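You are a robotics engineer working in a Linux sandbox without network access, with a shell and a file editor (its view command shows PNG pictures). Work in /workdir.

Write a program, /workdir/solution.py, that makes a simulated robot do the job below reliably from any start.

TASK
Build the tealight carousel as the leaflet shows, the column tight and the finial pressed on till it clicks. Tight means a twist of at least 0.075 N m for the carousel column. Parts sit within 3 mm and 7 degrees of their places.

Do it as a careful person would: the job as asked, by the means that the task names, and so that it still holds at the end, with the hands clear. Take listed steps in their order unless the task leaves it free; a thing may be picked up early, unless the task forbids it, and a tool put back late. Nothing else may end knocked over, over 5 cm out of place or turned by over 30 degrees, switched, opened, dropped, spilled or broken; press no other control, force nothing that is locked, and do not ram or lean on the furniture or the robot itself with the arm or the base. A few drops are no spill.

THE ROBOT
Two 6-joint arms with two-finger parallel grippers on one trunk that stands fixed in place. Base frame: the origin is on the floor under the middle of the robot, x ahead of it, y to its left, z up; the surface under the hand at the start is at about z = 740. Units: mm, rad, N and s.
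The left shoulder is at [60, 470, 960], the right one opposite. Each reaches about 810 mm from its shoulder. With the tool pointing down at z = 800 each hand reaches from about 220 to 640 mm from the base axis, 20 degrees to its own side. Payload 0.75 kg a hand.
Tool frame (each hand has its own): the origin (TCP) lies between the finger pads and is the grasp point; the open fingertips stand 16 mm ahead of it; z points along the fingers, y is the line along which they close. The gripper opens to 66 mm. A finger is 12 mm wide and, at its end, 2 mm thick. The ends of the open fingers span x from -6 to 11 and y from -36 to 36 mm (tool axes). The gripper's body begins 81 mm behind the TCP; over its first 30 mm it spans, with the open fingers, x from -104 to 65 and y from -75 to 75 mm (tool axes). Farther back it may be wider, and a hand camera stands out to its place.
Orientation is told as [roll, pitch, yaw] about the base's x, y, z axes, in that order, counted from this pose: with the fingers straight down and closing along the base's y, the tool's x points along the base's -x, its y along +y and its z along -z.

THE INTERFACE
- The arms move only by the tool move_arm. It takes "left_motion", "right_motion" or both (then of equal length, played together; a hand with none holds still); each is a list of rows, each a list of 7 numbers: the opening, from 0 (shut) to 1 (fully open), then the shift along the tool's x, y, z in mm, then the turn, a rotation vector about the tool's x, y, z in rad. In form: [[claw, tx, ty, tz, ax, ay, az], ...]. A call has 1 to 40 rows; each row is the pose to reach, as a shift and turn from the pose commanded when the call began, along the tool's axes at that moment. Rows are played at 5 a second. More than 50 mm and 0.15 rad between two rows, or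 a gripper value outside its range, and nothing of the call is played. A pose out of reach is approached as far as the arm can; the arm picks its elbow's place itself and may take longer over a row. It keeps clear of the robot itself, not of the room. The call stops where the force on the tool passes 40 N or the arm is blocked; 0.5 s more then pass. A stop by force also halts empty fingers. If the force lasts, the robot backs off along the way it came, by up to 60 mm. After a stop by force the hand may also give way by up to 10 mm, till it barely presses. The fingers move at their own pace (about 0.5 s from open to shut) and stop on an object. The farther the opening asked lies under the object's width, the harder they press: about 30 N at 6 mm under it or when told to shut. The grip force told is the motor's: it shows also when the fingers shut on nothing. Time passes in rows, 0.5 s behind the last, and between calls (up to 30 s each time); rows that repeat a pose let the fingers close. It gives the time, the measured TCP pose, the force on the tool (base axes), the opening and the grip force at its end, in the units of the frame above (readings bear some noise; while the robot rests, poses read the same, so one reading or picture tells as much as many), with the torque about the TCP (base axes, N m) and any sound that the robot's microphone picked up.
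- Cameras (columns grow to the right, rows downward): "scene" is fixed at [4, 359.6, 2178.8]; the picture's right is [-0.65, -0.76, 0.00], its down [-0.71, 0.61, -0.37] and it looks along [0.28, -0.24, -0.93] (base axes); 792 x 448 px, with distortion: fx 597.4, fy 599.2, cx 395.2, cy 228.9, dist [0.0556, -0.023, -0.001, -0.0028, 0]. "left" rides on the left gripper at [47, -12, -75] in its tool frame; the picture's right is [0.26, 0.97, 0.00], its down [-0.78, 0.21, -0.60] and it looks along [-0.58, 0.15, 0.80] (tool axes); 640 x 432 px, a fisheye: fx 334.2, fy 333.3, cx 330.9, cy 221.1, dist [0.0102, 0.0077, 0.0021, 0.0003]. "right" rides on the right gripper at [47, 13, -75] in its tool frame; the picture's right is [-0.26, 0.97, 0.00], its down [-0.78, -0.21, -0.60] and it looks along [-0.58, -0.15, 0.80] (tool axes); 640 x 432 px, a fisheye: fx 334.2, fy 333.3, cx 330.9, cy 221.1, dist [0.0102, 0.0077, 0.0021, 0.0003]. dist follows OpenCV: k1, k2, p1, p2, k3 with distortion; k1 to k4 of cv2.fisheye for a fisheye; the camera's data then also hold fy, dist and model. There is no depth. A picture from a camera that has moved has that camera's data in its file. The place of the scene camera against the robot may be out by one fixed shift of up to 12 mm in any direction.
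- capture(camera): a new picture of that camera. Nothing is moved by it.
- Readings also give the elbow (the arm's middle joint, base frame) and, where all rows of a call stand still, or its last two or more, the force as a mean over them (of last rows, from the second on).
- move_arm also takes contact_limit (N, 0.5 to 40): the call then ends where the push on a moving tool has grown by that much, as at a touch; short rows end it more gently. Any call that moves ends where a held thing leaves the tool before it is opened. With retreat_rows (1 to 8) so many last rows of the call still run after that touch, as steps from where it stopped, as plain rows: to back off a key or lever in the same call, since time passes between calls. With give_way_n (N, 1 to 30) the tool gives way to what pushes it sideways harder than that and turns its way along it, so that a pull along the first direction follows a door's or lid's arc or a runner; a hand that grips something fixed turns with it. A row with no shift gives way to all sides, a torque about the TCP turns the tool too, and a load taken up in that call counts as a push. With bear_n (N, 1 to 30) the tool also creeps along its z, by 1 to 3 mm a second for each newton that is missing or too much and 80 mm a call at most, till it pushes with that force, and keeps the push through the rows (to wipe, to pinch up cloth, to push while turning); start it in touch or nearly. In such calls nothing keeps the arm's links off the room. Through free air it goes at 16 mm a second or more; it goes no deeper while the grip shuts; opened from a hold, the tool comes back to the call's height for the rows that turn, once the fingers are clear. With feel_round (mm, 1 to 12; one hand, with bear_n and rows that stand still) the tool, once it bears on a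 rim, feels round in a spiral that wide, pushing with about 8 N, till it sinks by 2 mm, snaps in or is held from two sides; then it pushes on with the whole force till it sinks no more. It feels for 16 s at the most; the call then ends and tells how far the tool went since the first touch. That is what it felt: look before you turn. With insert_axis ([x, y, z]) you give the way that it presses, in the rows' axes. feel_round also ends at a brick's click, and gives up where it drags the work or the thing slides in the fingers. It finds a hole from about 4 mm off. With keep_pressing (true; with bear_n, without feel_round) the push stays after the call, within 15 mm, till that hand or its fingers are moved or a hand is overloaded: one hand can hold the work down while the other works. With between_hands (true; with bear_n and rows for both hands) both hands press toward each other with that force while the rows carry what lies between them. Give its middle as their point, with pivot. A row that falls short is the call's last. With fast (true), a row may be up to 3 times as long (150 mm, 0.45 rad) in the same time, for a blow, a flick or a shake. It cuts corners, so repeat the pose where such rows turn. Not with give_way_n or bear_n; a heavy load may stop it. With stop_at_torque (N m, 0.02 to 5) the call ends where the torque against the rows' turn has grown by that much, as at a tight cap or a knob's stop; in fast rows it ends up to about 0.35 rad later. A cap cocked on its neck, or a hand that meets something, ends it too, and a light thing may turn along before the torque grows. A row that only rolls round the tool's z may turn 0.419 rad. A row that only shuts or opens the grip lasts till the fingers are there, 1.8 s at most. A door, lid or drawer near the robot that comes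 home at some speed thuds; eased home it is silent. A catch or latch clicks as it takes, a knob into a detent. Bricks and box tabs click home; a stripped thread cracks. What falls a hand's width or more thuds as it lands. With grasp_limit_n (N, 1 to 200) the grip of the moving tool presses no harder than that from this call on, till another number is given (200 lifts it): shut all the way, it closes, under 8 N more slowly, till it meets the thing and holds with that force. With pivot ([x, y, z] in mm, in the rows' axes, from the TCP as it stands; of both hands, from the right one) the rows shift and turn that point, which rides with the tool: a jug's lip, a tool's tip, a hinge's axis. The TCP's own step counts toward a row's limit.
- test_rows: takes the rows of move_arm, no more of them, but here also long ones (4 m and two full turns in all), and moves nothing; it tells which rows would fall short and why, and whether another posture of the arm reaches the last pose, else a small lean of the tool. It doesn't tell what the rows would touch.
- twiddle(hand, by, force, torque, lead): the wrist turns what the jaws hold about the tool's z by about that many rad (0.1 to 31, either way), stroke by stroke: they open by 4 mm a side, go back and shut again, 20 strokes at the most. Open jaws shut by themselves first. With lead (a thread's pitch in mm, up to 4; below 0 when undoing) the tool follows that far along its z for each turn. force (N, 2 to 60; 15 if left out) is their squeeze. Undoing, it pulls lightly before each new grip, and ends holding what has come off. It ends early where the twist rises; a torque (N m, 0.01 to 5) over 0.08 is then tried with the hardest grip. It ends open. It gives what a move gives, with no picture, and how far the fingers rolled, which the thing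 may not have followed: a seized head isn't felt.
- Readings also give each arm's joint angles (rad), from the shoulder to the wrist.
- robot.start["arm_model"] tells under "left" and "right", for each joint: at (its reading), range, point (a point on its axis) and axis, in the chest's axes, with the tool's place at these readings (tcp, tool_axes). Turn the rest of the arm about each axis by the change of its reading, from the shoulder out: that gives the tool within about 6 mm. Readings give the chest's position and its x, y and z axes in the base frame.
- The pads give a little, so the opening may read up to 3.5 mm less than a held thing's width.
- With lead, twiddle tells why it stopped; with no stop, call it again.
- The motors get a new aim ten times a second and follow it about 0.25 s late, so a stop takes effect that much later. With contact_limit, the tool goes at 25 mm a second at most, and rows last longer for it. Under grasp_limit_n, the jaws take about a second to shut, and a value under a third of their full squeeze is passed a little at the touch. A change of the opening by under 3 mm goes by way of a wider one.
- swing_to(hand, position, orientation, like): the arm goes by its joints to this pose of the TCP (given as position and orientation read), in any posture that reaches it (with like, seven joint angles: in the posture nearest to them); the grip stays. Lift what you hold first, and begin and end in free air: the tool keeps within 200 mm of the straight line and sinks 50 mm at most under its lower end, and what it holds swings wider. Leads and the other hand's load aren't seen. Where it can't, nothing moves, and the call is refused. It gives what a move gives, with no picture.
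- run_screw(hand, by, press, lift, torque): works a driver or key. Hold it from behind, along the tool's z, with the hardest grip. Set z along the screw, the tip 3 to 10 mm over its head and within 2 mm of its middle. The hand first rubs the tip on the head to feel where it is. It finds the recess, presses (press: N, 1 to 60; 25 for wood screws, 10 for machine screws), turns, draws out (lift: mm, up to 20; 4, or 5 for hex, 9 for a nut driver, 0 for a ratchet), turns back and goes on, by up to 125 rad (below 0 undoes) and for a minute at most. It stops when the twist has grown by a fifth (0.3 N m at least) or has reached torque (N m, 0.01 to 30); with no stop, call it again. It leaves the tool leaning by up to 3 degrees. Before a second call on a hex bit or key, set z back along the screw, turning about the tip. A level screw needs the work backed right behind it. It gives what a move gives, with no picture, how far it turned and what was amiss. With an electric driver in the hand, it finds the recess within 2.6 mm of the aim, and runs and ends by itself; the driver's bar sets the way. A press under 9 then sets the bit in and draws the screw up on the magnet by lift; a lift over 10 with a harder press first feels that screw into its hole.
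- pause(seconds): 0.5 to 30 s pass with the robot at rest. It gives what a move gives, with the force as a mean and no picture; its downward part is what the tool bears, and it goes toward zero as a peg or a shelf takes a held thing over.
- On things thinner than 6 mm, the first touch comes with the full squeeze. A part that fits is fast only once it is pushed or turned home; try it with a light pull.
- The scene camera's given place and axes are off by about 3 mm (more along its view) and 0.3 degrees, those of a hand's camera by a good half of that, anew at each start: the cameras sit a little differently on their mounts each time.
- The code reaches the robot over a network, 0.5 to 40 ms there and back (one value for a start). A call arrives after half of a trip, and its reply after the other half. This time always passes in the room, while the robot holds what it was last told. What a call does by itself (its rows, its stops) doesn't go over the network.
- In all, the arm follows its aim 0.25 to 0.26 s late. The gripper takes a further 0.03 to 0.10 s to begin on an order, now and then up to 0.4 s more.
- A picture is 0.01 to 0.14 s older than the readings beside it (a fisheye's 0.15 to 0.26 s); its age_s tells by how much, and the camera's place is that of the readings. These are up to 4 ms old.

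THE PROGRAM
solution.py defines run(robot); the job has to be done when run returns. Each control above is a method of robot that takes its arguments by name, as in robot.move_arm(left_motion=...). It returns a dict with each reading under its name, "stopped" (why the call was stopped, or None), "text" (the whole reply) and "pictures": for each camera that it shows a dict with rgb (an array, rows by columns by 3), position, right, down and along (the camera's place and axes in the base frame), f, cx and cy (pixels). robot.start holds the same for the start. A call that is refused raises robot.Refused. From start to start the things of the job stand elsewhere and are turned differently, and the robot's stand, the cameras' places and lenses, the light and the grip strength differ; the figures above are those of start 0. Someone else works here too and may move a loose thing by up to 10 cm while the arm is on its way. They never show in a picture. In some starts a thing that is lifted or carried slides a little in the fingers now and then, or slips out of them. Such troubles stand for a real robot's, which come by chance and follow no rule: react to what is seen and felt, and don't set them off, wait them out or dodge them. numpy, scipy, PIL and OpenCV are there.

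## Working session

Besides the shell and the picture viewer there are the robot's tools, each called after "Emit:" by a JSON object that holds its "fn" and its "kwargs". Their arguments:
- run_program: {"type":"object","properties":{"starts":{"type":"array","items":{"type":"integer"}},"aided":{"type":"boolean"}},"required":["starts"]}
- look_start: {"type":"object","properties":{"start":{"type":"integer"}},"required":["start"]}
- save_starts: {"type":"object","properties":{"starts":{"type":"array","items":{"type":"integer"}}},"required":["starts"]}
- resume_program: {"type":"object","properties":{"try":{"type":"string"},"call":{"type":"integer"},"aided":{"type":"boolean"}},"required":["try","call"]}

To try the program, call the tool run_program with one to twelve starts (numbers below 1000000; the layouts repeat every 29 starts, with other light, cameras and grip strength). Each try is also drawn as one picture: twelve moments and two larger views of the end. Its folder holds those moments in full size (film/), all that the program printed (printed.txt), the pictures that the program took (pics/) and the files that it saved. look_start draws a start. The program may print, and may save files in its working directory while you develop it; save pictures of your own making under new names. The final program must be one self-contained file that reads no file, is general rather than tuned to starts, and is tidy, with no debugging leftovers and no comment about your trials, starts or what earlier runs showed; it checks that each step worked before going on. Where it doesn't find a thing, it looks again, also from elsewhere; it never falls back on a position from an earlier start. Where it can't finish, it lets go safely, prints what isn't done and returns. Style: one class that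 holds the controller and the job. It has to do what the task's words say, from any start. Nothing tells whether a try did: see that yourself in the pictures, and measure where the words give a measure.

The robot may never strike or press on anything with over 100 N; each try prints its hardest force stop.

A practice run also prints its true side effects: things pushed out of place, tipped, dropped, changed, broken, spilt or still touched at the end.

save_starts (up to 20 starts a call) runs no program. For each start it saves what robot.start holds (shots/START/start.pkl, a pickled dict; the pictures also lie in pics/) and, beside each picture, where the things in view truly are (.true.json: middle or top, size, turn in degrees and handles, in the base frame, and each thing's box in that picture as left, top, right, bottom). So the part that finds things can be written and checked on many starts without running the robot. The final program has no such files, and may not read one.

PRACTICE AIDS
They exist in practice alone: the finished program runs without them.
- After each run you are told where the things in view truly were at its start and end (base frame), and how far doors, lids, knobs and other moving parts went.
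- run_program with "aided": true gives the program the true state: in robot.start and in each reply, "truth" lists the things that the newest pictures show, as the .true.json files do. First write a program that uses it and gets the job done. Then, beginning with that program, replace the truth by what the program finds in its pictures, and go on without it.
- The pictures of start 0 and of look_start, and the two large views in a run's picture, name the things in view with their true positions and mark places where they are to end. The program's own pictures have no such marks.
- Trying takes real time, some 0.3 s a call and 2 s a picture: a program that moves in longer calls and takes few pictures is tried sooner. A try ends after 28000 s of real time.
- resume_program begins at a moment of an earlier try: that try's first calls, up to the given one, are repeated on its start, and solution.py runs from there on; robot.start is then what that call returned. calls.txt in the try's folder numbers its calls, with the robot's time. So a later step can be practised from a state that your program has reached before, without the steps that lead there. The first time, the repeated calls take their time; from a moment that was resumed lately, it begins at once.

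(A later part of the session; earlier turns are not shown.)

```bash
cd /workdir; grep -v "settle\|  at " runs/028_start0/log.txt | cut -c1-260 | sed 's/  */ /g' | head -170
```

```text
223/276s MARK m7 tighten 
223/276s PICK column right lean 0 w25 cost 0.0 open 44 [399. -4. 770.] roll 0 
227/291s see base [-1.7 0.5 0. 0. 0. 0.3] t0.88 a0.86 s0.95 n140 [o0]
326/422s screw 0.18999999999999997 q6 -2.07 [-0.6 -0.8 4. ]
330/426s see base [ 0. 0. 0. 0. -0. -2.7] t0.88 a0.87 s0.94 n125 [o1]
330/426s MARK m8 add deck
330/426s PICK deck left lean -24 w25 cost 2.5 open 39 [289. 277. 748.] roll 0 
335/443s see deck [ 0. -0.2 -0. 0. -0. 0. ] t0.88 a0.89 s0.88 n290 [o2]
344/454s grip [-0. -0. -0.1 0. 0.1 -0.3] t0.89 a0.92 s0.88 n222 w23.5 1 [o3]
346/460s grip [0.2 0. 0.1 0.2 0.1 0. ] t0.87 a0.94 s0.83 n222 w23.5 1 [o4]
346/460s see base [ 0.1 0.1 -0. -0. 0. -1.6] t0.88 a0.98 s0.93 n47 [o5]
354/469s grip [-0. 0. 0. -0.1 -0. -0.1] t0.89 a0.95 s0.86 n222 w23.5 1 [o6]
354/469s see base [-0.1 -0.1 -0. -0. 0. 0.1] t0.91 a1.00 s0.96 n47 [o7]
365/482s pressed left 2.4 50.1(0.6;-2) 49.0(0.6;-1) 46.7(0.6;-0) 44.7(0.7;0) 35.5(1.3;-0) 26.7(0.5;-0) 17.8(0.5;-1) 9.4(0.4;-1) 2.5(0.3;-0) 2.5(0.3;2) 2.4(0.3;5)
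369/485s see deck [ 0.1 0.2 1.9 -0. -0.1 13.5] t0.90 a0.93 s0.89 n276 [o8]
369/485s MARK m9 add tulip
369/485s PICK tulip right lean 0 w15 cost 2.0 open 29 [ 308. -179. 748.] roll 0 
372/495s see tulip [ 0.1 0.1 0. -0. -0. -0.2] t0.74 a0.79 s0.74 n96 [o9]
381/506s grip [-0.2 0.1 -0. -0.3 -0. 0. ] t0.74 a0.82 s0.74 n72 w13.5 1 [o10]
383/509s grip [-0.1 0.1 0.3 -0.2 -0. 0. ] t0.71 a0.78 s0.71 n72 w13.5 1 [o11]
383/509s see base [ 0.1 -0.1 0. -0. 0. 0. ] t0.91 a0.93 s0.97 n109 [o12]
383/509s see deck [ 0.7 0.6 0. -0. 0. -0.1] t0.79 a0.77 s0.88 n111 [o13]
388/514s grip [ 0.1 0.1 0.1 -0.1 0.2 0. ] t0.72 a0.79 s0.74 n72 w13.5 1 [o14]
388/514s see base [ 0. -0. 0. -0. 0. 0.1] t0.91 a0.92 s0.96 n104 [o15]
388/514s see deck [-0.1 0.2 0. -0. 0. -0.1] t0.76 a0.73 s0.86 n97 [o16]
397/523s pressed left 0.8 11.7(0.6;-2) 8.8(0.1;-3) 8.7(0.6;-0) 6.8(0.5;1) 2.2(0.2;-2) 1.0(0.4;-1) 0.9(0.3;1) 0.9(0.1;3) 0.8(0.1;6)
401/528s see tulip [-0.1 -0.4 0.8 -0.5 0.3 -0.6] t0.73 a0.79 s0.72 n96 [o17]
401/528s MARK m10 add tulip
401/528s PICK tulip right lean 0 w15 cost 3.4 open 29 [ 295. -233. 748.] roll -0 
403/532s see tulip [-0. -0. 0. 0. 0. 0.3] t0.71 a0.75 s0.74 n96 [o18]
412/543s grip [-0.2 -0.2 0.7 0.7 0.6 0. ] t0.71 a0.80 s0.71 n67 w13.4 1 [o19]
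415/550s grip [-0.3 -0.2 0.5 0.6 -0. 0. ] t0.72 a0.77 s0.76 n60 w13.4 1 [o20]
415/550s see base [-0.1 0. 0. 0. 0. 1.8] t0.94 a0.96 s0.98 n114 [o21]
415/550s see deck [-0.7 -0.1 0. -0. -0. -1.9] t0.78 a0.77 s0.85 n116 [o22]
420/555s grip [-0.1 -0.2 0.3 0.3 0. 0. ] t0.73 a0.77 s0.77 n60 w13.4 1 [o23]
420/555s see base [-0. 0. 0. 0. -0. -0.1] t0.92 a0.94 s0.96 n104 [o24]
420/555s see deck [-0.1 -0.2 0. -0. -0. 0.3] t0.72 a0.72 s0.78 n102 [o25]
436/571s pressed left -0.9 13.7(1.0;-4) 13.1(0.4;-3) 11.0(0.6;-3) 8.9(0.4;-3) 7.0(2.1;-3) 2.8(1.6;-5) 2.1(0.7;-6) 2.0(1.4;-4) 1.1(0.8;-7) 0.5(1.2;-3) 0.6(0.4;-0) 0.4(1.5;0) -0.3(1.1;1) -0.8(0.7;1) -0.7(0.6;4) -0.9(0.5;7)
440/575s see tulip NO [-0. -0.1 -0.1 1.3 -0.4 -0.1] t0.00 a0.20 s0.00 n83 [o26]
446/589s find tulip 2 0.54 [455. -53. 777.] [-1. -9. 6.] [o27]
446/589s TROUBLE the tulip is not in its place
446/589s PICK tulip right lean 0 w15 cost 3.5 open 29 [ 523. -200. 748.] roll -0 
449/598s see tulip [-0.1 -0.1 0. -0. 0. -0.4] t0.75 a0.80 s0.77 n96 [o28]
461/611s grip [ 1.1 0. 0.5 -0.2 0.5 0. ] t0.73 a0.80 s0.76 n66 w12.9 1 [o29]
464/618s grip [ 0.4 -0.1 0.2 0.3 1.5 -0. ] t0.74 a0.78 s0.80 n61 w12.9 1 [o30]
464/618s see base [ 0.2 0.1 -0. 0. -0. 0.1] t0.91 a0.92 s0.95 n117 [o31]
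464/618s see deck NO [ 0.4 0. -0. 0. -0. 3.8] t0.34 a0.21 s0.57 n127 [o32]
470/625s grip [-0.3 -0.2 0.4 0.4 -0.2 -0. ] t0.70 a0.70 s0.78 n61 w12.9 1 [o33]
470/625s see base [-0.1 0.1 -0. 0. 0. 0. ] t0.92 a0.95 s0.95 n106 [o34]
470/625s see deck NO [ 0.1 0.2 0. -0. -0. 1.7] t0.31 a0.21 s0.49 n102 [o35]
510/664s pressed left 65.1 23.4(2.7;0) 23.0(1.8;-1) 22.9(1.8;-0) 22.9(2.2;-1) 23.0(1.6;-2) 22.9(1.6;2) 22.9(2.0;-0) 22.2(3.4;-2) 22.6(2.0;-3) 22.7(1.9;-3) 22.7(1.5;-1) 22.7(1.7;1) 22.5(2.4;2) 22.4(2.2;-1) 22.5(2.1;1) 22.5(1.9;-2) 22.7(1.6;-1) 22.3(3.1;-1) 22
518/673s grip [ 0. -0.1 0.1 0.3 0.1 -0. ] t0.71 a0.77 s0.75 n61 w12.9 1 [o36]
518/673s see base [-0.1 0. -0. 0. 0. 0. ] t0.92 a0.93 s0.97 n104 [o37]
518/673s see deck NO [ 0.3 0. -0. -0. -0. 3.2] t0.26 a0.15 s0.48 n115 [o38]
558/712s pressed left 9.2 22.5(2.8;4) 22.3(3.0;3) 22.1(4.5;1) 22.8(1.5;3) 22.8(1.3;6) 22.8(1.2;3) 22.1(3.3;1) 22.5(2.0;5) 22.1(2.7;-1) 22.5(2.2;-3) 22.6(3.0;-3) 22.7(0.9;-2) 22.7(1.0;-1) 22.6(1.3;-0) 22.5(1.4;2) 22.5(1.7;-1) 22.7(1.3;-4) 22.1(3.9;-7) 24.2(1.
563/717s grip [-0.1 -0.1 0.1 0.1 -0.2 -0. ] t0.71 a0.74 s0.78 n61 w12.9 1 [o39]
563/717s see base [-0.2 0. -0. 0. 0. -0.1] t0.91 a0.94 s0.95 n98 [o40]
563/717s see deck NO [ 0.2 0.1 0. -0. -0. 0.7] t0.30 a0.21 s0.46 n99 [o41]
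603/756s pressed left 16.7 12.2(1.0;-1) 10.7(1.1;0) 8.3(0.2;1) 8.6(1.0;-2) 8.5(0.9;-1) 8.4(1.1;-2) 8.4(1.4;1) 8.5(1.0;0) 8.4(1.2;-1) 8.0(1.9;-4) 8.3(1.1;-2) 8.7(0.8;2) 8.2(1.4;1) 8.4(1.3;4) 7.7(1.7;3) 7.7(1.7;4) 7.6(2.0;3) 7.6(2.2;2) 7.6(2.1;-1) 7.8(1.8;2) 7
604/756s TROUBLE a place is out of reach
604/756s lay down
615/778s find tulip 2 0.77 [ 451. -286. 748.] [-0. -0. -7.] [o42]
615/778s PICK tulip right lean 0 w15 cost 3.1 open 29 [ 451. -286. 748.] roll -0 
617/783s see tulip [-0.1 -0.1 0. -0. 0. -0.2] t0.73 a0.76 s0.75 n96 [o43]
624/792s grip [-0.9 -1.1 3.8 2.1 1.9 0.2] t0.72 a0.78 s0.75 n65 w13.4 3 [o44]
626/797s grip [ 0. -0.1 -0.3 0.2 -0.2 -0. ] t0.73 a0.76 s0.78 n63 w13.4 1 [o45]
626/797s see base [ 0.1 0.2 -0. 0. 0. -0.5] t0.76 a0.95 s0.68 n80 [o46]
626/797s see deck [-0.1 -0.9 0. 0. 0. -0.6] t0.49 a0.43 s0.59 n139 [o47]
629/800s grip [ 0. 0. -0.2 0.1 -0.2 -0. ] t0.72 a0.76 s0.77 n62 w13.4 1 [o48]
629/800s see base [ 0.3 0.2 -0. 0. 0. -0.1] t0.62 a0.71 s0.61 n73 [o49]
629/800s see deck NO [ 0.3 -0.2 -0. 0. 0. -1.3] t0.36 a0.29 s0.47 n121 [o50]
648/818s pressed left 6.8 9.0(0.4;-4) 8.8(0.7;-0) 7.4(0.5;-1) 7.2(0.8;1) 7.1(1.2;2) 7.1(1.1;5) 7.0(1.3;4) 7.0(1.0;4) 7.0(1.2;6) 7.0(1.3;5) 7.0(1.8;1) 7.0(1.3;1) 7.1(0.9;4) 6.9(2.1;0) 6.6(1.1;2) 6.7(1.1;5) 6.6(1.6;2) 6.5(1.0;5) 6.8(0.9;4)
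653/823s grip [ 0. -0.4 0.1 0.8 0.2 0. ] t0.65 a0.63 s0.76 n59 w13.1 3 [o51]
653/823s see base [ 0.7 0.7 -0. 0. 0. -0.7] t0.52 a0.59 s0.51 n77 [o52]
653/823s see deck NO [ 0.3 0.1 0. -0. -0. 1.4] t0.26 a0.21 s0.33 n118 [o53]
693/861s pressed left 6.1 11.6(0.9;1) 6.8(1.6;-3) 6.8(0.5;-1) 6.5(0.5;2) 6.4(1.0;3) 6.3(1.1;5) 6.3(1.4;2) 6.4(1.6;6) 6.1(1.8;3) 6.3(1.9;2) 6.4(1.9;4) 6.3(2.0;5) 6.3(2.0;3) 6.4(1.9;4) 6.2(2.3;3) 6.4(2.1;2) 6.4(2.2;5) 6.3(1.9;3) 6.1(2.5;2) 6.2(2.6;3) 6.1(2.6;1
700/868s grip [ 0.2 -0.3 0. 0.7 0.5 -0. ] t0.69 a0.70 s0.76 n60 w13.1 1 [o54]
700/868s see base NO [ 0.6 2.7 -0. 0. 0. -1.7] t0.34 a0.51 s0.25 n91 [o55]
706/884s find base 2 None None
708/890s find base 3 0.43 [397. -4. 748.] [ 0. 0. -13.] [o56]
708/890s TROUBLE the carousel has been moved
708/890s lay down
719/914s find tulip 2 0.80 [ 449. -287. 748.] [ 0. -0. -7.] [o57]
719/914s PICK tulip right lean 0 w15 cost 2.9 open 29 [ 449. -287. 748.] roll 0 
721/920s see tulip [ 0.1 -0. 0. -0. 0. -0.5] t0.69 a0.72 s0.71 n96 [o58]
729/929s grip [ 0.1 -0.3 0.4 0.9 0.4 -0. ] t0.69 a0.72 s0.74 n68 w13.5 1 [o59]
731/935s grip [-0.1 -0.2 0.2 0.5 0.1 -0. ] t0.74 a0.79 s0.77 n68 w13.5 1 [o60]
731/935s see base NO [-1.4 3.7 -0. 0. 0. -3.6] t0.33 a0.45 s0.27 n83 [o61]
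737/951s find base 2 None None
739/957s find base 3 None None
741/962s find base 4 None None
741/962s TROUBLE the carousel is not found
741/962s lay down
752/987s find tulip 2 0.77 [ 450. -287. 748.] [-0. -0. -3.] [o62]
752/987s PICK tulip right lean 0 w15 cost 2.9 open 29 [ 450. -287. 748.] roll -0 
754/992s see tulip [ 0. -0. 0. -0. 0. -0.3] t0.68 a0.73 s0.69 n96 [o63]
761/1001s grip [-0.4 -1. 2.3 2.1 1.7 0.1] t0.69 a0.73 s0.74 n64 w13.5 3 [o64]
763/1007s grip [-0. -0. -0.3 0. -0.4 0. ] t0.65 a0.62 s0.78 n65 w13.5 1 [o65]
763/1007s see base NO [ 1.5 3.7 -0. 0. 0. -2.5] t0.42 a0.45 s0.41 n101 [o66]
769/1023s find base 2 None None
771/1028s find base 3 0.43 [397. -4. 748.] [ 0. 0. -13.] [o67]
771/1028s TROUBLE the carousel has been moved
771/1028s lay down
782/1052s find tulip 2 0.80 [ 450. -286. 748.] [-0. -0. -7.] [o68]
782/1052s PICK tulip right lean -12 w15 cost 2.6 open 29 [ 450. -286. 748.] roll -0 
784/1055s see tulip [-0. -0. 0. 0. -0. -0.7] t0.71 a0.69 s0.79 n100 [o69]
792/1065s grip [ 0.1 0.1 0.2 -0.3 -0.1 0.1] t0.73 a0.75 s0.79 n70 w13.5 1 [o70]
795/1072s grip [ 0.2 0.1 0.2 -0.2 0.5 0. ] t0.74 a0.81 s0.75 n72 w13.5 1 [o71]
795/1072s see base [-1.7 -3.6 0. -0. -0. 0.8] t0.55 a0.68 s0.50 n78 [o72]
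795/1072s see deck NO [ 0.1 0. 0. -0. -0. 0.3] t0.00 a0.09 s0.00 n62 [o73]
798/1076s grip [ 0. 0. 0.1 -0.1 0.2 0. ] t0.74 a0.81 s0.75 n72 w13.5 1 [o74]
798/1076s see base NO [ 1.2 -2.3 0. -0. -0. 0.6] t0.11 a0.20 s0.07 n96 [o75]
804/1092s find base 2 None None
806/1098s find base 3 0.45 [397. -4. 748.] [ 0. 0. -13.] [o76]
806/1098s TROUBLE the carousel has been moved
806/1098s lay down
816/1118s find tulip 2 0.78 [ 483. -246. 748.] [0. 0. 1.] [o77]
816/1118s PICK tulip right lean 0 w15 cost 1.6 open 29 [ 483. -246. 748.] roll 0 
819/1125s see tulip [-0. 0. 0. -0. 0. -0.4] t0.64 a0.66 s0.67 n96 [o78]
826/1134s grip [-0.8 -1. 1.7 2. 1. 0.1] t0.65 a0.69 s0.68 n60 w13.2 3 [o79]
828/1136s grip [ 0.1 -0.1 0. 0.3 0.1 0. ] t0.68 a0.75 s0.71 n60 w13.2 1 [o80]
828/1136s see base NO [ 0. 0. 0. 0. 0. -0.] t0.00 a0.00 s0.00 n0 [o81]
834/1150s find base 2 None None
836/1156s find base 3 0.44 [397. -4. 748.] [ 0. 0. -13.] [o82]
836/1156s TROUBLE the carousel has been moved
836/1156s lay down
847/1180s find tulip 2 0.77 [ 451. -287. 748.] [-0. 0. -0.] [o83]
847/1180s PICK tulip right lean 0 w15 cost 1.4 open 29 [ 451. -287. 748.] roll -0 
849/1185s see tulip [ 0.1 -0.1 0. -0. 0. -0.3] t0.67 a0.73 s0.67 n96 [o84]
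859/1196s grip [-0.9 -0.6 1.8 1.1 1.4 -0.1] t0.69 a0.74 s0.72 n69 w13.5 3 [o85]
859/1196s TROUBLE a place is out of reach
859/1196s lay down
869/1213s find tulip 2 0.78 [ 449. -286. 748.] [-0. 0. -3.] [o86]
869/1213s PICK tulip right lean 0 w15 cost 1.4 open 29 [ 449. -286. 748.] roll -0 
871/1218s see tulip [ 0.2 -0. 0. -0. 0. -0.3] t0.71 a0.78 s0.71 n96 [o87]
879/1228s grip [ 0.1 -0.2 0.3 0.4 0.5 -0. ] t0.67 a0.71 s0.71 n72 w13.6 1 [o88]
879/1228s TROUBLE a place is out of reach
879/1228s lay down
889/1244s find tulip 2 0.78 [ 449. -287. 748.] [-0. -0. 1.] [o89]
889/1244s PICK tulip right lean 0 w15 cost 1.4 open 29 [ 449. -287. 748.] roll -0 
891/1249s see tulip [ 0.1 -0.1 0. 0. 0. 0.1] t0.69 a0.71 s0.73 n96 [o90]
899/1258s grip [-0.1 0.2 -0.3 -0.4 0.4 0. ] t0.69 a0.73 s0.72 n72 w13.5 1 [o91]
899/1258s TROUBLE a place is out of reach
899/1258s lay down
909/1274s find tulip 2 0.77 [ 449. -286. 748.] [0. 0. 2.] [o92]
Traceback (most recent call last):
 File "/workdir/exp.py", line 82, in guard
 try: f()
 ~^^
 File "/workdir/runs/028_start0/sol.py", line 1777, in go_on
 self.persist(self.add, kind)
 ~~~~~~~~~~~~^^^^^^^^^^^^^^^^
 File "/workdir/exp.py", line 76, in persist
 def persist(s,step,*a): s.mark(step.__name__+' '+' '.join(a)); return super().persist(step,*a)
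 ~~~~~~~~~~~~~~~^^^^^^^^^
 File "/workdir/runs/028_start0/sol.py", line 1792, in persist
 raise Trouble('no try worked')
sol.Trouble: no try worked
```

```bash
cd /workdir && ls && wc -l src/*.py && cat build.sh && cat src/a_head.py
```

```text
__pycache__
an1.py
an10.py
an11.py
an2.py
an3.py
an4.py
an5.py
an6.py
an7.py
an7b.py
an8.py
an9.py
build.sh
cal.pkl
dev.py
ed.py
exp.py
grid.py
kin.py
lb.py
mont.py
om.py
pics
plot.py
runs
shots
shp.py
sol.py
solution.py
src
start0
t1.py
t2.py
t3.py
t4.py
t5.py
t6.py
t7.py
v
views0.pkl
vp.pkl
vw.py
  326 src/a_head.py
  167 src/b1_shapes.py
   56 src/b2_parts.py
   30 src/b3_sight.py
  174 src/b3x_colour.py
  148 src/b4_reach.py
  245 src/c_ctrl.py
  221 src/cf_find.py
  247 src/d_plan.py
  150 src/e_hand.py
  165 src/f_job.py
 1929 total
cd /workdir; cat $(LC_ALL=C ls src/*.py) > sol.py
"""Builds the tealight carousel of the leaflet.

All places are in mm in a frame that is parallel to the robot's base frame and
pinned to the cutting mat, whose printed grid tells each hand camera where it
truly is. Poses are 4 x 4 matrices.
"""
import time
from types import SimpleNamespace as Record

import cv2
import numpy as np
from scipy.spatial import ConvexHull, cKDTree
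from scipy.spatial.transform import Rotation

cv2.setNumThreads(1)

# ------------------------------------------------------------------ the robot
HANDS = ('left', 'right')
SIDE = {'left': 1, 'right': -1}
OTHER = {'left': 'right', 'right': 'left'}
SHOULDER = {h: np.array([60.0, 470.0 * SIDE[h], 960.0]) for h in HANDS}
UPPER_ARM = np.array([60.0, 0.0, 300.0])
FOREARM = 300.0
HAND_LENGTH = 199.7
JOINT_LOW = np.array([-3.05, -1.81, 0.03, -3.05, -1.83, -3.05])
JOINT_HIGH = np.array([3.05, 1.22, 3.10, 3.05, 2.19, 3.05])
FULL_OPENING = 66.0
PICTURE_AGE = .25
DOWN = np.diag([-1.0, 1.0, -1.0])
UP = np.array([0.0, 0.0, 1.0])
# How far a joint rests from its aim, in rad: a fixed part and a part per N m of weight.
SAG = np.array([[0, -1.2, -4.2, 0, 0.5, 0], [0, -2.67, -1.8, -14.8, -9.5, 0]]) / 1000
STICTION = np.array([[4.0, 0.5, 7.5, 1.8, 2.0, 5.5], [0, 1.75, 0, 0, 0, 0]]) / 1000
# Spread of the unknowns that take an arm's readings to its camera's true pose: joint
# zeros, joint play, bending, the shoulder's shift and tilt, the camera's shift and turn.
ARM_SPREAD = np.r_[.02, .015, .015, .06, .06, .07, [.0012] * 6, .0003, .002, .004, .004,
                   10, 10, 4, .008, .008, [1.0] * 3, [.004] * 3]
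PLAY = slice(6, 12)
NIMBLE = [1, 3, 4, 5]
ROLL = np.eye(6)[5]

# ------------------------------------------------------------------- the room
TABLE_Z = 740.0
MAT_Z = 748.0
MAT_HALF = np.array([174.0, 390.0])
GRID = 20.0


class Trouble(Exception):
    """A step that did not work."""


# ------------------------------------------------------------------- geometry
def unit(v):
    v = np.asarray(v, float)
    return v / (np.linalg.norm(v, axis=-1, keepdims=True) + 1e-12)


def rot_x(a):
    c, s = np.cos(a), np.sin(a)
    return np.array([[1, 0, 0], [0, c, -s], [0, s, c]])


def rot_y(a):
    c, s = np.cos(a), np.sin(a)
    return np.array([[c, 0, s], [0, 1, 0], [-s, 0, c]])


def rot_z(a):
    c, s = np.cos(a), np.sin(a)
    return np.array([[c, -s, 0], [s, c, 0], [0, 0, 1]])


def turn_by(vector):
    return cv2.Rodrigues(np.asarray(vector, float))[0]


def turn_of(matrix):
    return Rotation.from_matrix(matrix).as_rotvec()


def frame(rotation=np.eye(3), place=(0, 0, 0)):
    pose = np.eye(4)
    pose[:3, :3], pose[:3, 3] = rotation, place
    return pose


def shift(x=0.0, y=0.0, z=0.0):
    return frame(place=(x, y, z))


def inverse(pose):
    return frame(pose[:3, :3].T, -pose[:3, :3].T @ pose[:3, 3])


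def carry(pose, points):
    return np.asarray(points, float) @ pose[:3, :3].T + pose[:3, 3]


def difference(pose, origin):
    """The shift and turn, in the axes of the room, that take origin to pose."""
    return np.r_[pose[:3, 3] - origin[:3, 3], turn_of(pose[:3, :3] @ origin[:3, :3].T)]


def nudged(pose, step):
    return frame(turn_by(step[3:]) @ pose[:3, :3], pose[:3, 3] + step[:3])


def is_level(pose):
    return pose[2, 2] > .99999


def wrap(value, period=2 * np.pi):
    return (value + period / 2) % period - period / 2


def axes_from(right, down, along):
    u, _, vt = np.linalg.svd(np.array([right, down, along], float).T)
    return u @ vt


MOUNT = {h: frame(axes_from([.256 * s, .9667, 0], [-.7762, .2056 * s, -.5962],
                            [-.5763, .1527 * s, .8028]), [47.1, -12.55 * s, -75.7 + .5 * s])
         for h, s in SIDE.items()}


def arm_chain(hand, q):
    """The tool's pose, and a point on each joint's axis and that axis, at joint angles q."""
    waist = rot_z(q[0])
    upper = waist @ rot_y(q[1])
    fore = upper @ rot_y(q[2])
    rolled = fore @ rot_z(q[3])
    tool = rolled @ rot_y(q[4]) @ rot_z(q[5])
    shoulder = SHOULDER[hand]
    elbow = shoulder + upper @ UPPER_ARM
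    wrist = elbow + fore[:, 2] * FOREARM
    return (frame(tool, wrist + tool[:, 2] * HAND_LENGTH),
            np.array([shoulder, shoulder, elbow, elbow, wrist, wrist]),
            np.array([UP, upper[:, 1], fore[:, 1], fore[:, 2], rolled[:, 1], tool[:, 2]]))


def arm_pose(hand, q):
    return arm_chain(hand, q)[0]


def arm_joints(hand, pose, near=None):
    """Joint angles for a tool pose, None out of reach; the wrist is bent as in near."""
    wrist = pose[:3, 3] - pose[:3, 2] * HAND_LENGTH - SHOULDER[hand]
    upper, crank = np.linalg.norm(UPPER_ARM), np.arctan2(UPPER_ARM[0], UPPER_ARM[2])
    cosine = (wrist @ wrist - upper ** 2 - FOREARM ** 2) / (2 * upper * FOREARM)
    if abs(cosine) > 1:
        return None
    bend = np.arccos(cosine)
    waist = np.arctan2(wrist[1], wrist[0])
    lift = (np.arctan2(np.hypot(wrist[0], wrist[1]), wrist[2]) - crank
            - np.arctan2(FOREARM * np.sin(bend), upper + FOREARM * cosine))
    m = (rot_z(waist) @ rot_y(lift + bend + crank)).T @ pose[:3, :3]
    options = [np.array([waist, lift, bend + crank, np.arctan2(s * m[1, 2], s * m[0, 2]),
                         s * np.arccos(np.clip(m[2, 2], -1, 1)),
                         np.arctan2(s * m[2, 1], -s * m[2, 0])]) for s in (1, -1)]
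    if near is None:
        return options[0]
    best = min(options, key=lambda q: abs(wrap(q[3] - near[3])))
    return near + wrap(best - near)


def weight_torques(hand, q):
    """Roughly what the arm's own weight asks of each joint, in N m."""
    tool, points, axes = arm_chain(hand, q)
    centres = np.array([(points[0] + points[2]) / 2, (points[2] + points[4]) / 2,
                        points[4] + 80 * tool[:3, 2]])
    mass = np.array([[.8, .6, .9]] * 2 + [[0, .6, .9]] * 2 + [[0, 0, .9], [0, 0, 0]])
    lever = mass @ centres - mass.sum(1)[:, None] * points
    return (lever[:, 0] * axes[:, 1] - lever[:, 1] * axes[:, 0]) * 9.81e-3


def camera_pose(hand, q, errors):
    """Where a hand's camera truly is at the joint readings q, given the arm's errors."""
    bent = q + errors[:6] + errors[PLAY]
    bent[1:5] += errors[12:16] * weight_torques(hand, q)[1:5]
    pose = arm_pose(hand, bent) @ shift(*errors[21:24]) @ MOUNT[hand]
    tilt = turn_by([errors[19], errors[20], 0])
    return frame(tilt @ pose[:3, :3] @ turn_by(errors[24:27]),
                 SHOULDER[hand] + errors[16:19] + tilt @ (pose[:3, 3] - SHOULDER[hand]))


# -------------------------------------------------------------------- cameras
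def project(view, points):
    """Pixels of points of the room."""
    return through_lens(view, (np.asarray(points, float) - view.pose[:3, 3]) @ view.pose[:3, :3])


def through_lens(view, local):
    """Pixels of points given in the camera's axes."""
    x, y, z, k = local[..., 0], local[..., 1], local[..., 2], view.dist.tolist()
    if view.fisheye:
        radius = np.hypot(x, y) + 1e-9
        angle = np.arctan2(radius, z)
        square = angle * angle
        scale = angle * (1 + square * (k[0] + square * (k[1] + square * (k[2] + square * k[3]))))
        flat = np.stack([x, y], -1) * (scale / radius)[..., None]
    else:
        x, y = x / z, y / z
        square = x * x + y * y
        scale = 1 + square * (k[0] + square * (k[1] + square * k[4]))
        flat = np.stack([x * scale + 2 * k[2] * x * y + k[3] * (square + 2 * x * x),
                         y * scale + 2 * k[3] * x * y + k[2] * (square + 2 * y * y)], -1)
    return flat * view.focal.astype(flat.dtype) + view.centre.astype(flat.dtype)


def camera_rays(view, pixels):
    """Unit rays through pixels, in the camera's axes."""
    flat, k = (np.asarray(pixels, float) - view.centre) / view.focal, view.dist
    if not view.fisheye:
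        flat = cv2.undistortPoints(flat.reshape(-1, 1, 2), np.eye(3), k).reshape(flat.shape)
        return unit(np.concatenate([flat, np.ones_like(flat[..., :1])], -1))
    angle = seen = np.linalg.norm(flat, axis=-1, keepdims=True) + 1e-9
    for _ in range(4):
        square = angle * angle
        angle = seen / (1 + square * (k[0] + square * (k[1] + square * (k[2] + square * k[3]))))
    return np.concatenate([flat * np.sin(angle) / seen, np.cos(angle)], -1)


def on_level(view, pixels, z):
    """Where the rays through pixels meet the height z."""
    rays = camera_rays(view, pixels) @ view.pose[:3, :3].T
    return view.pose[:3, 3] + rays * (z - view.pose[2, 3]) / np.minimum(rays[..., 2:], -1e-3)


def make_view(picture):
    return Record(rgb=picture['rgb'], screens=[],
                  dist=np.array(picture['dist'], float),
                  fisheye=picture['model'] == 'fisheye',
                  focal=np.array([picture['f'], picture['fy']]),
                  centre=np.array([picture['cx'], picture['cy']]),
                  pose=frame(axes_from(picture['right'], picture['down'], picture['along']),
                             picture['position']))


def mat_pixels(rgb):
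    red, green, blue = cv2.split(cv2.GaussianBlur(rgb.astype(np.float32), (0, 0), 1.0))
    return ((green > red * 1.12 + 2) & (blue > red * 1.1 + 1) & (green > blue * .85)
            & (blue > green * .8) & (green > 25))


def grid_points(view):
    """Pixels on the mat's printed lines, with each line's normal and strength."""
    mask = cv2.morphologyEx(mat_pixels(view.rgb).astype(np.uint8), cv2.MORPH_CLOSE, np.ones((3, 3)))
    mask = cv2.erode(mask, np.ones((9, 9))) > 0
    if mask.sum() < 2000:
        return np.zeros((0, 2)), np.zeros((0, 2)), np.zeros(0)
    light = cv2.GaussianBlur(np.log(view.rgb.sum(2, dtype=np.float32) + 20), (0, 0), 1.3)
    dx, dy = cv2.Sobel(light, -1, 1, 0, ksize=1) / 2, cv2.Sobel(light, -1, 0, 1, ksize=1) / 2
    xx, yy = cv2.Sobel(light, -1, 2, 0, ksize=1), cv2.Sobel(light, -1, 0, 2, ksize=1)
    xy = cv2.Sobel(dx, -1, 0, 1, ksize=1) / 2
    ridge = np.maximum(np.hypot((xx - yy) / 2, xy) - (xx + yy) / 2, 0)
    angle = .5 * np.arctan2(cv2.GaussianBlur(-2 * xy * ridge, (0, 0), 1.5),
                            cv2.GaussianBlur((yy - xx) * ridge, (0, 0), 1.5))
    nx, ny = np.cos(angle), np.sin(angle)
    curve = xx * nx * nx + 2 * xy * nx * ny + yy * ny * ny
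    offset = -(dx * nx + dy * ny) / np.minimum(curve, -1e-6)
    noise = np.median(np.abs(xx + yy)[mask]) + 1e-5
    keep = (mask & (curve < -max(2 * noise, .002))
            & (np.abs(offset * nx) <= .5) & (np.abs(offset * ny) <= .5))
    rows, columns = np.nonzero(keep)
    normals = np.c_[nx[keep], ny[keep]]
    return np.c_[columns, rows] + normals * offset[keep][:, None], normals, -curve[keep] / noise


def pose_from_grid(view, mat, rough):
    """The camera's pose by the mat's grid, in the cell nearest to view.pose, with its
    covariance; None where too little of the grid shows. rough: view.pose may be far off."""
    pixels, normals, strength = grid_points(view)
    if len(pixels) < 250:
        return None
    rays = camera_rays(view, pixels)
    planes = unit(np.cross(rays, camera_rays(view, pixels + normals[:, ::-1] * [-1, 1])))
    rotation, place = view.pose[:3, :3], view.pose[:3, 3].copy()
    for scale in (.15, .12, .08, .05, .04, .03, .03) if rough else ():
        normal = planes @ rotation.T
        line = np.eye(3)[np.abs(normal[:, :2]).argmin(1)]
        miss, slope = (normal * line).sum(1), np.cross(normal, line)
        weighted = slope.T * np.minimum(strength, 8) / (1 + (miss / scale) ** 2) ** 2
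        rotation = turn_by(-np.linalg.solve(weighted @ slope + 5 * np.eye(3), weighted @ miss)) @ rotation
    normal = np.abs(planes @ rotation.T)[:, :2]
    keep = (normal.min(1) < .2) & (rays @ rotation[2] < -.3)
    if keep.sum() < 250:
        return None
    rays, across = rays[keep], normal[keep].argmax(1)
    index = np.arange(len(rays))
    ray = rays @ rotation.T
    heights = place[2] - MAT_Z + (np.arange(-20, 20, .5) if rough else np.arange(-3, 3.1, .5))
    waves = np.exp(2j * np.pi / GRID * np.outer(heights, ray[index, across] / -ray[:, 2]))
    sums = waves @ (np.eye(2)[across] * (np.minimum(strength[keep], 8) * ray[:, 2] ** 2)[:, None])
    best = np.abs(sums).sum(1).argmax()
    place += np.r_[wrap(mat - np.angle(sums[best]) * GRID / (2 * np.pi) - place[:2], GRID),
                   MAT_Z + heights[best] - place[2]]
    for scale in (6, 4, 3, 2, 1.5, 1, .7, .7):
        ray = rays @ rotation.T
        reach = ray * ((MAT_Z - place[2]) / ray[:, 2:])
        gradient = np.eye(3)[across]
        gradient[:, 2] = -ray[index, across] / ray[:, 2]
        per_mm = view.focal[0] / np.linalg.norm(reach, axis=1) / np.linalg.norm(gradient, axis=1)
        miss = wrap((place + reach)[index, across] - mat[across], GRID) * per_mm
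        slope = np.c_[gradient, np.cross(reach, gradient)] * per_mm[:, None]
        weighted = slope.T / (1 + (miss / scale) ** 2) ** 2
        information = weighted @ slope + np.diag([1e-3] * 3 + [10] * 3)
        step = -np.linalg.solve(information, weighted @ miss)
        place, rotation = place + step[:3], turn_by(step[3:]) @ rotation
    if np.mean(np.abs(miss) < .7) < .7:
        return None
    place[:2] = view.pose[:2, 3] + wrap(place[:2] - view.pose[:2, 3], GRID)
    return frame(rotation, place), np.linalg.inv(information)


def cell_from_outline(view, mat):
    """The whole cells by which view.pose has to move for the mat's outline to fit the picture."""
    teal = cv2.erode(mat_pixels(view.rgb).astype(np.uint8), np.ones((3, 3)))[::3, ::3] > 0
    rgb = view.rgb[::3, ::3].astype(float)
    white = (rgb.min(2) > 1.3 * np.median(rgb[teal][:, 1])) & (rgb.min(2) > .8 * rgb.max(2))
    inner, outer = (on_level(view, np.argwhere(m)[:, ::-1] * 3, MAT_Z)[:, :2] - mat
                    for m in (teal, white))
    steps = GRID * np.array([(i, j) for i in range(-2, 3) for j in range(-2, 3)])
    wrong = [(np.abs(inner + s) > MAT_HALF).any(1).sum() + (np.abs(outer + s) < MAT_HALF).all(1).sum()
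             + .5 * np.linalg.norm(s) for s in steps]
    return steps[np.argmin(wrong)]
```

```bash
cd /workdir && cat src/b1_shapes.py src/b2_parts.py
```

```text
# --------------------------------------------------------------------- shapes
TONES = np.array([[.233, 1, .35], [.233, -1, .35], [.233, 0, -.7]])


def ring(radius, z, sides, phase=0.0, centre=(0, 0)):
    angles = phase + np.arange(sides) * 2 * np.pi / sides
    return np.c_[centre[0] + radius * np.cos(angles), centre[1] + radius * np.sin(angles), np.full(sides, z)]


def lathe(profile, sides=24, phase=0.0, centre=(0, 0)):
    """The corners of a turned body, from pairs of radius and height."""
    return np.vstack([ring(r, z, sides, phase, centre) for r, z in profile])


def box(xs, ys, zs):
    return np.array([(x, y, z) for x in xs for y in ys for z in zs], float)


def make_shape(solids, rims=(), spacing=2.0):
    """A thing made of convex solids, each its corners and its colour, and of the rims of
    holes in its upper faces. Holds points along its edges and over its skin."""
    planes, edges, skin = [], [], []
    for number, (corners, colour) in enumerate(solids):
        hull = ConvexHull(corners)
        planes.append(np.unique(hull.equations.round(5), axis=0))
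        for face, neighbours in enumerate(hull.neighbors):
            a, b, c = corners[hull.simplices[face]]
            normal = hull.equations[face, :3]
            for other in neighbours[neighbours > face]:
                if normal @ hull.equations[other, :3] < .9999:
                    ends = corners[np.intersect1d(hull.simplices[face], hull.simplices[other])]
                    edges.append((*ends, normal, hull.equations[other, :3], number))
            skin.append((a, b, c, normal, [number, colour, np.linalg.norm(np.cross(b - a, c - a)) / 2]))
    for rim in rims:
        edges += [(a, b, UP, UP, -1) for a, b in zip(rim, np.roll(rim, -1, 0))]
    start, end, first, second, owner = map(np.array, zip(*edges))
    counts = np.maximum(np.round(np.linalg.norm(end - start, axis=1) / spacing), 1).astype(int)
    edge = np.repeat(np.arange(len(counts)), counts)
    share = np.concatenate([(np.arange(n) + .5) / n for n in counts])[:, None]
    shape = Record(planes=planes, corners=np.vstack([c for c, _ in solids]),
                   points=start[edge] + (end - start)[edge] * share, along=unit(end - start)[edge],
                   first=first[edge], second=second[edge], owner=owner[edge])
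    shape.sharp = ((shape.first * shape.second).sum(1) < .6) | (shape.owner < 0)
    a, b, c, normal, facts = map(np.array, zip(*skin))
    area = np.cumsum(facts[:, 2])
    count = int(min(area[-1] / 4, 1500))
    face = np.searchsorted(area, (np.arange(count) + .5) * area[-1] / count)
    u, v = (np.arange(count)[:, None] * [.7548777, .5698403] % 1).T[:, :, None]
    u, v = np.where(u + v > 1, 1 - u, u), np.where(u + v > 1, 1 - v, v)
    points = a[face] + (b - a)[face] * u + (c - a)[face] * v
    outside = depth_inside(shape, points + .2 * normal[face]) < 0
    shape.skin, shape.normals = points[outside], normal[face][outside]
    shape.colours, shape.patch = facts[face, 1][outside].astype(int), area[-1] / count
    shape.hull = np.vstack([shape.points[shape.sharp], shape.skin[::2]])
    shape.middle = (shape.corners.min(0) + shape.corners.max(0)) / 2
    shape.radius = np.linalg.norm(shape.corners - shape.middle, axis=1).max()
    return shape


def depth_inside(shape, points):
    """How deep points, in the shape's own frame, lie in it; below 0 outside."""
    return -np.min([(p[:, :3] @ points.T + p[:, 3:]).max(0) for p in shape.planes], axis=0)


def hidden_by(shape, eye, points, margin=-.15):
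    """Which points the shape, grown by margin, hides from the eye (all in its own frame)."""
    hidden = np.zeros(len(points), bool)
    for planes in shape.planes:
        at_eye = planes[:, :3] @ eye[:, None] + planes[:, 3:] - margin
        rate = planes[:, :3] @ (points - eye).T
        crossing = -at_eye / np.where(np.abs(rate) < 1e-9, 1e-9, rate)
        hidden |= np.where(rate < 0, crossing, 0).max(0, initial=0) < np.where(rate >= 0, crossing, 1).min(0, initial=1)
    return hidden


def in_sight(view, points, screens=()):
    """Which points of the room the view shows, given screens: pairs of shape and pose."""
    pixels = project(view, points)
    eye = view.pose[:3, 3]
    shown = ((pixels > 4) & (pixels < np.array(view.rgb.shape[1::-1]) - 5)).all(1)
    shown &= (points - eye) @ view.pose[:3, 2] > 5
    for shape, pose in list(screens) + view.screens:
        back = inverse(pose)
        centre = carry(pose, shape.middle) - eye
        rays = points - eye
        share = np.clip(rays @ centre / (rays * rays).sum(1), 0, 1)
        near = shown & (np.linalg.norm(rays * share[:, None] - centre, axis=1) < shape.radius + 2)
        if near.any():
            shown[near] = ~hidden_by(shape, carry(back, eye), carry(back, points[near]), .7)
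    return shown


def visible_edges(view, shape, pose, screens=()):
    """Indices of the shape's edge points that the view shows as outline or crease."""
    eye = carry(inverse(pose), view.pose[:3, 3])
    towards = eye - shape.points
    first, second = (towards * shape.first).sum(1) > 0, (towards * shape.second).sum(1) > 0
    index = np.flatnonzero((first != second) | (first & shape.sharp))
    lifted = shape.points[index] + .3 * unit(shape.first[index] + shape.second[index])
    index = index[~hidden_by(shape, eye, lifted)]
    return index[in_sight(view, carry(pose, shape.points[index]), screens)]


def sample(image, pixels):
    flat = pixels.reshape(-1, pixels.shape[-2], 2).astype(np.float32)
    values = cv2.remap(image, flat[..., 0], flat[..., 1], cv2.INTER_LINEAR, borderMode=cv2.BORDER_REPLICATE)
    return values.reshape(pixels.shape[:-1] + image.shape[2:])


def edge_frames(view, points, along):
    """The pixels of points on edges, the edges' normals in the picture, and by how many
    pixels an edge moves along its normal for each mm that its point moves."""
    pixels = project(view, points + np.vstack([np.zeros(3), .1 * np.eye(3)])[:, None])
    moves = (pixels[1:] - pixels[0]) * 10
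    normal = unit(np.einsum('ank,na->nk', moves, along))[:, ::-1] * [-1, 1]
    return pixels[0], normal, np.einsum('ank,nk->na', moves, normal)


def match_edges(view, points, along, reach):
    """Looks up to reach pixels to either side of model edges for edges in the picture. Gives
    how far off they lie, how clear they are, and how that offset grows as the points move."""
    pixels, normal, slope = edge_frames(view, points, along)
    tangent = normal[:, ::-1] * [1, -1]
    steps = np.arange(-reach - 2, reach + 2.1, .5)
    across = pixels[:, None] + normal[:, None] * steps[:, None]
    colour = sum(sample(view.rgb, across + tangent[:, None] * d) @ TONES for d in (-1.2, 0, 1.2)) / 3
    change = np.linalg.norm(colour[:, 6:] + colour[:, 5:-1] - colour[:, 1:-5] - colour[:, :-6], axis=2) / 2
    offsets, inner = steps[4:-4], change[:, 1:-1]
    peaks = (inner >= change[:, :-2]) & (inner > change[:, 2:])
    best = (peaks * np.minimum(inner, 1.5 * np.sqrt(10 * inner)) * np.exp(-(offsets / reach) ** 2)).argmax(1)
    rows = np.arange(len(points))
    before, at, after = (change[rows, best + i] for i in range(3))
    fine = np.clip(.5 * (before - after) / np.minimum(before - 2 * at + after, -1e-6), -.5, .5)
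    clarity = peaks[rows, best] * np.clip((at - 3) / 12, 0, 1)
    return offsets[best] + .5 * fine, clarity, slope


def fit_edges(views, shape, pose, spread, reaches=(6, 4, 3, 2, 2), screens=(), hinge=None):
    """Moves a pose till the shape's edges lie on those of the views. spread tells how far it may
    shift and turn in the frame hinge, or else in its own. Gives the pose, the share of the edges
    that were found, and the number that were looked for."""
    anchor = hinge = pose if hinge is None else hinge
    hinged, axes = inverse(hinge) @ pose, np.kron(np.eye(2), hinge[:3, :3])
    stiffness = axes @ np.diag(1 / np.square(spread)) @ axes.T
    agreement, total = 0.0, 0
    for reach in reaches:
        found = []
        for view in views:
            index = visible_edges(view, shape, pose, screens)
            if len(index):
                points = carry(pose, shape.points[index])
                offset, clarity, slope = match_edges(view, points, shape.along[index] @ pose[:3, :3].T, reach)
                found.append(np.c_[slope, np.cross(points - hinge[:3, 3], slope), offset, clarity])
        if not found:
            return pose, 0.0, 0
        found = np.vstack(found)
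        slopes, offset, clarity = found[:, :6], found[:, 6], found[:, 7]
        drift, step = difference(hinge, anchor), np.zeros(6)
        for scale in (reach, reach / 2, reach / 3, reach / 3):
            weighted = slopes.T * clarity / (1 + ((offset - slopes @ step) / scale) ** 2) ** 2 * .5
            step = np.linalg.solve(weighted @ slopes + stiffness, weighted @ offset - stiffness @ drift)
        hinge = nudged(hinge, step)
        pose, total = hinge @ hinged, len(offset)
        agreement = np.mean(np.minimum(2 * clarity, 1) * (np.abs(offset - slopes @ step) < 1))
    return pose, agreement, total


# ---------------------------------------------------------- the kit and the hand
ANY, WOOD, PINK, RED, YELLOW, MINT, GREY, BRASS, TEAL, WHITE, GLARE = range(11)
BASE_TOP, RING_TOP, STUD_TOP = 22.0, 27.0, 33.0
RINGS = ring(64, BASE_TOP, 4, np.pi / 4)
DECK_HOLES = ring(27, 12, 3)
HUB_HOLES = ring(19, 20, 6)
FOOT_TOP, SHAFT_TOP, PIN_TOP = 42.0, 90.0, 120.0


def prism(across_flats, height, sides):
    radius = across_flats / 2 / np.cos(np.pi / sides)
    return lathe([(radius, 0), (radius, height)], sides, np.pi / sides)


def square_hole(centre, yaw, side):
    return ring(side / 2 ** .5, centre[2], 4, yaw + np.pi / 4, centre)


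BLADE = carry(frame(rot_x(.49), [0, 0, 7]), [(x, side * y, z) for side in (-1, 1) for z in (-.7, .7)
                                             for x, y in ((28, 8), (74, 25), (82, 22), (86, 10))])
SHAPES = {
    'base': make_shape(
        [(lathe([(90, 0), (90, 19), (87, BASE_TOP)], 48), WOOD), (lathe([(3.8, BASE_TOP), (3.8, 32.5)], 12), ANY)],
        [ring(21.8, RING_TOP, 32, 0, centre) for centre in RINGS], 3),
    'tealight': make_shape([(lathe([(18.9, 0), (18.9, 15.5)], 32), YELLOW)]),
    'column': make_shape([(prism(25, 41.3, 8), GREY), (lathe([(7, 41), (7, SHAFT_TOP)]), GREY),
                          (lathe([(2.45, SHAFT_TOP), (2.45, 118.6), (1.5, 119.6)], 12), ANY)]),
    'deck': make_shape([(prism(73.8, 12, 6), MINT), (lathe([(12.4, 12), (12.4, 26)]), MINT)],
                       [ring(3.5, 12, 12, 0, centre) for centre in DECK_HOLES] + [ring(7.6, 26, 16)]),
    'tulip': make_shape([(lathe([(2, 0), (2.95, 1), (2.95, 9)], 12), ANY), (lathe([(5.9, 9), (7.5, 20.8)]), RED),
                         (lathe([(1.7, 20.8), (1.7, 27)], 8), ANY),
                         (lathe([(6, 27), (7.5, 32), (5.2, 39)]), RED)], spacing=1.5),
    'hub': make_shape([(prism(53.9, 20, 6), WOOD)],
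                      [square_hole(centre, k * np.pi / 3, 7.6) for k, centre in enumerate(HUB_HOLES)]
                      + [ring(4, 20, 16)]),
    'vane': make_shape([(box((-4.9, 41.8), (-3.35, 3.35), (0, 12.8)), WOOD),
                        (np.vstack([box((-3.4, 3.4), (-3.35, 3.35), (-12.8, 0)),
                                    box((-2.6, 2.6), (-2.6, 2.6), (-13.9,))]), WOOD), (BLADE, PINK)]),
    'finial': make_shape([(lathe([(8.4, 0), (8.4, 21), (5.2, 25.7), (.8, 28.5)]), BRASS)], spacing=1.5),
    'vane rack': make_shape([(box((-10, 10), (-75, 75), (0, 18)), WOOD)]
                            + [(box((10, 41), (y - 3.5, y + 3.5), (0, 18)), WOOD) for y in (-60, 0, 60)], spacing=3),
    'tulip rack': make_shape([(box((-11, 11), (-64, 64), (0, 12)), WOOD)], spacing=3),
}

KIT = {'base': 1, 'tealight': 4, 'column': 1, 'deck': 1, 'tulip': 3, 'hub': 1, 'vane': 6, 'finial': 1}
RACKS = (('vane rack', -90, 255), ('vane rack', -90, -255), ('tulip rack', 115, -290))

# The finger on the tool's +y side, as it is when the hand is shut.
FINGER = np.vstack([box((-1.5, 9), (0, 2.3), (16,)), box((-23, 18), (3, 20), (-26,)),
                    box((-33, 28), (3, 33), (-48,)), box((-27, 20), (3, 33), (-72,))])
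# The stretches of its outline that its own camera sees against the room.
FINGER_OUTLINE = np.array([[(-.95, .04, 16), (-15.6, 3.96, -26)], [(8.83, 2.34, 16), (17.4, 19.8, -26)],
                           [(-.95, .04, 16), (8.83, .04, 16)]])
FINGERS = {side: make_shape([(FINGER * [1, side, 1], ANY)]) for side in (1, -1)}
```

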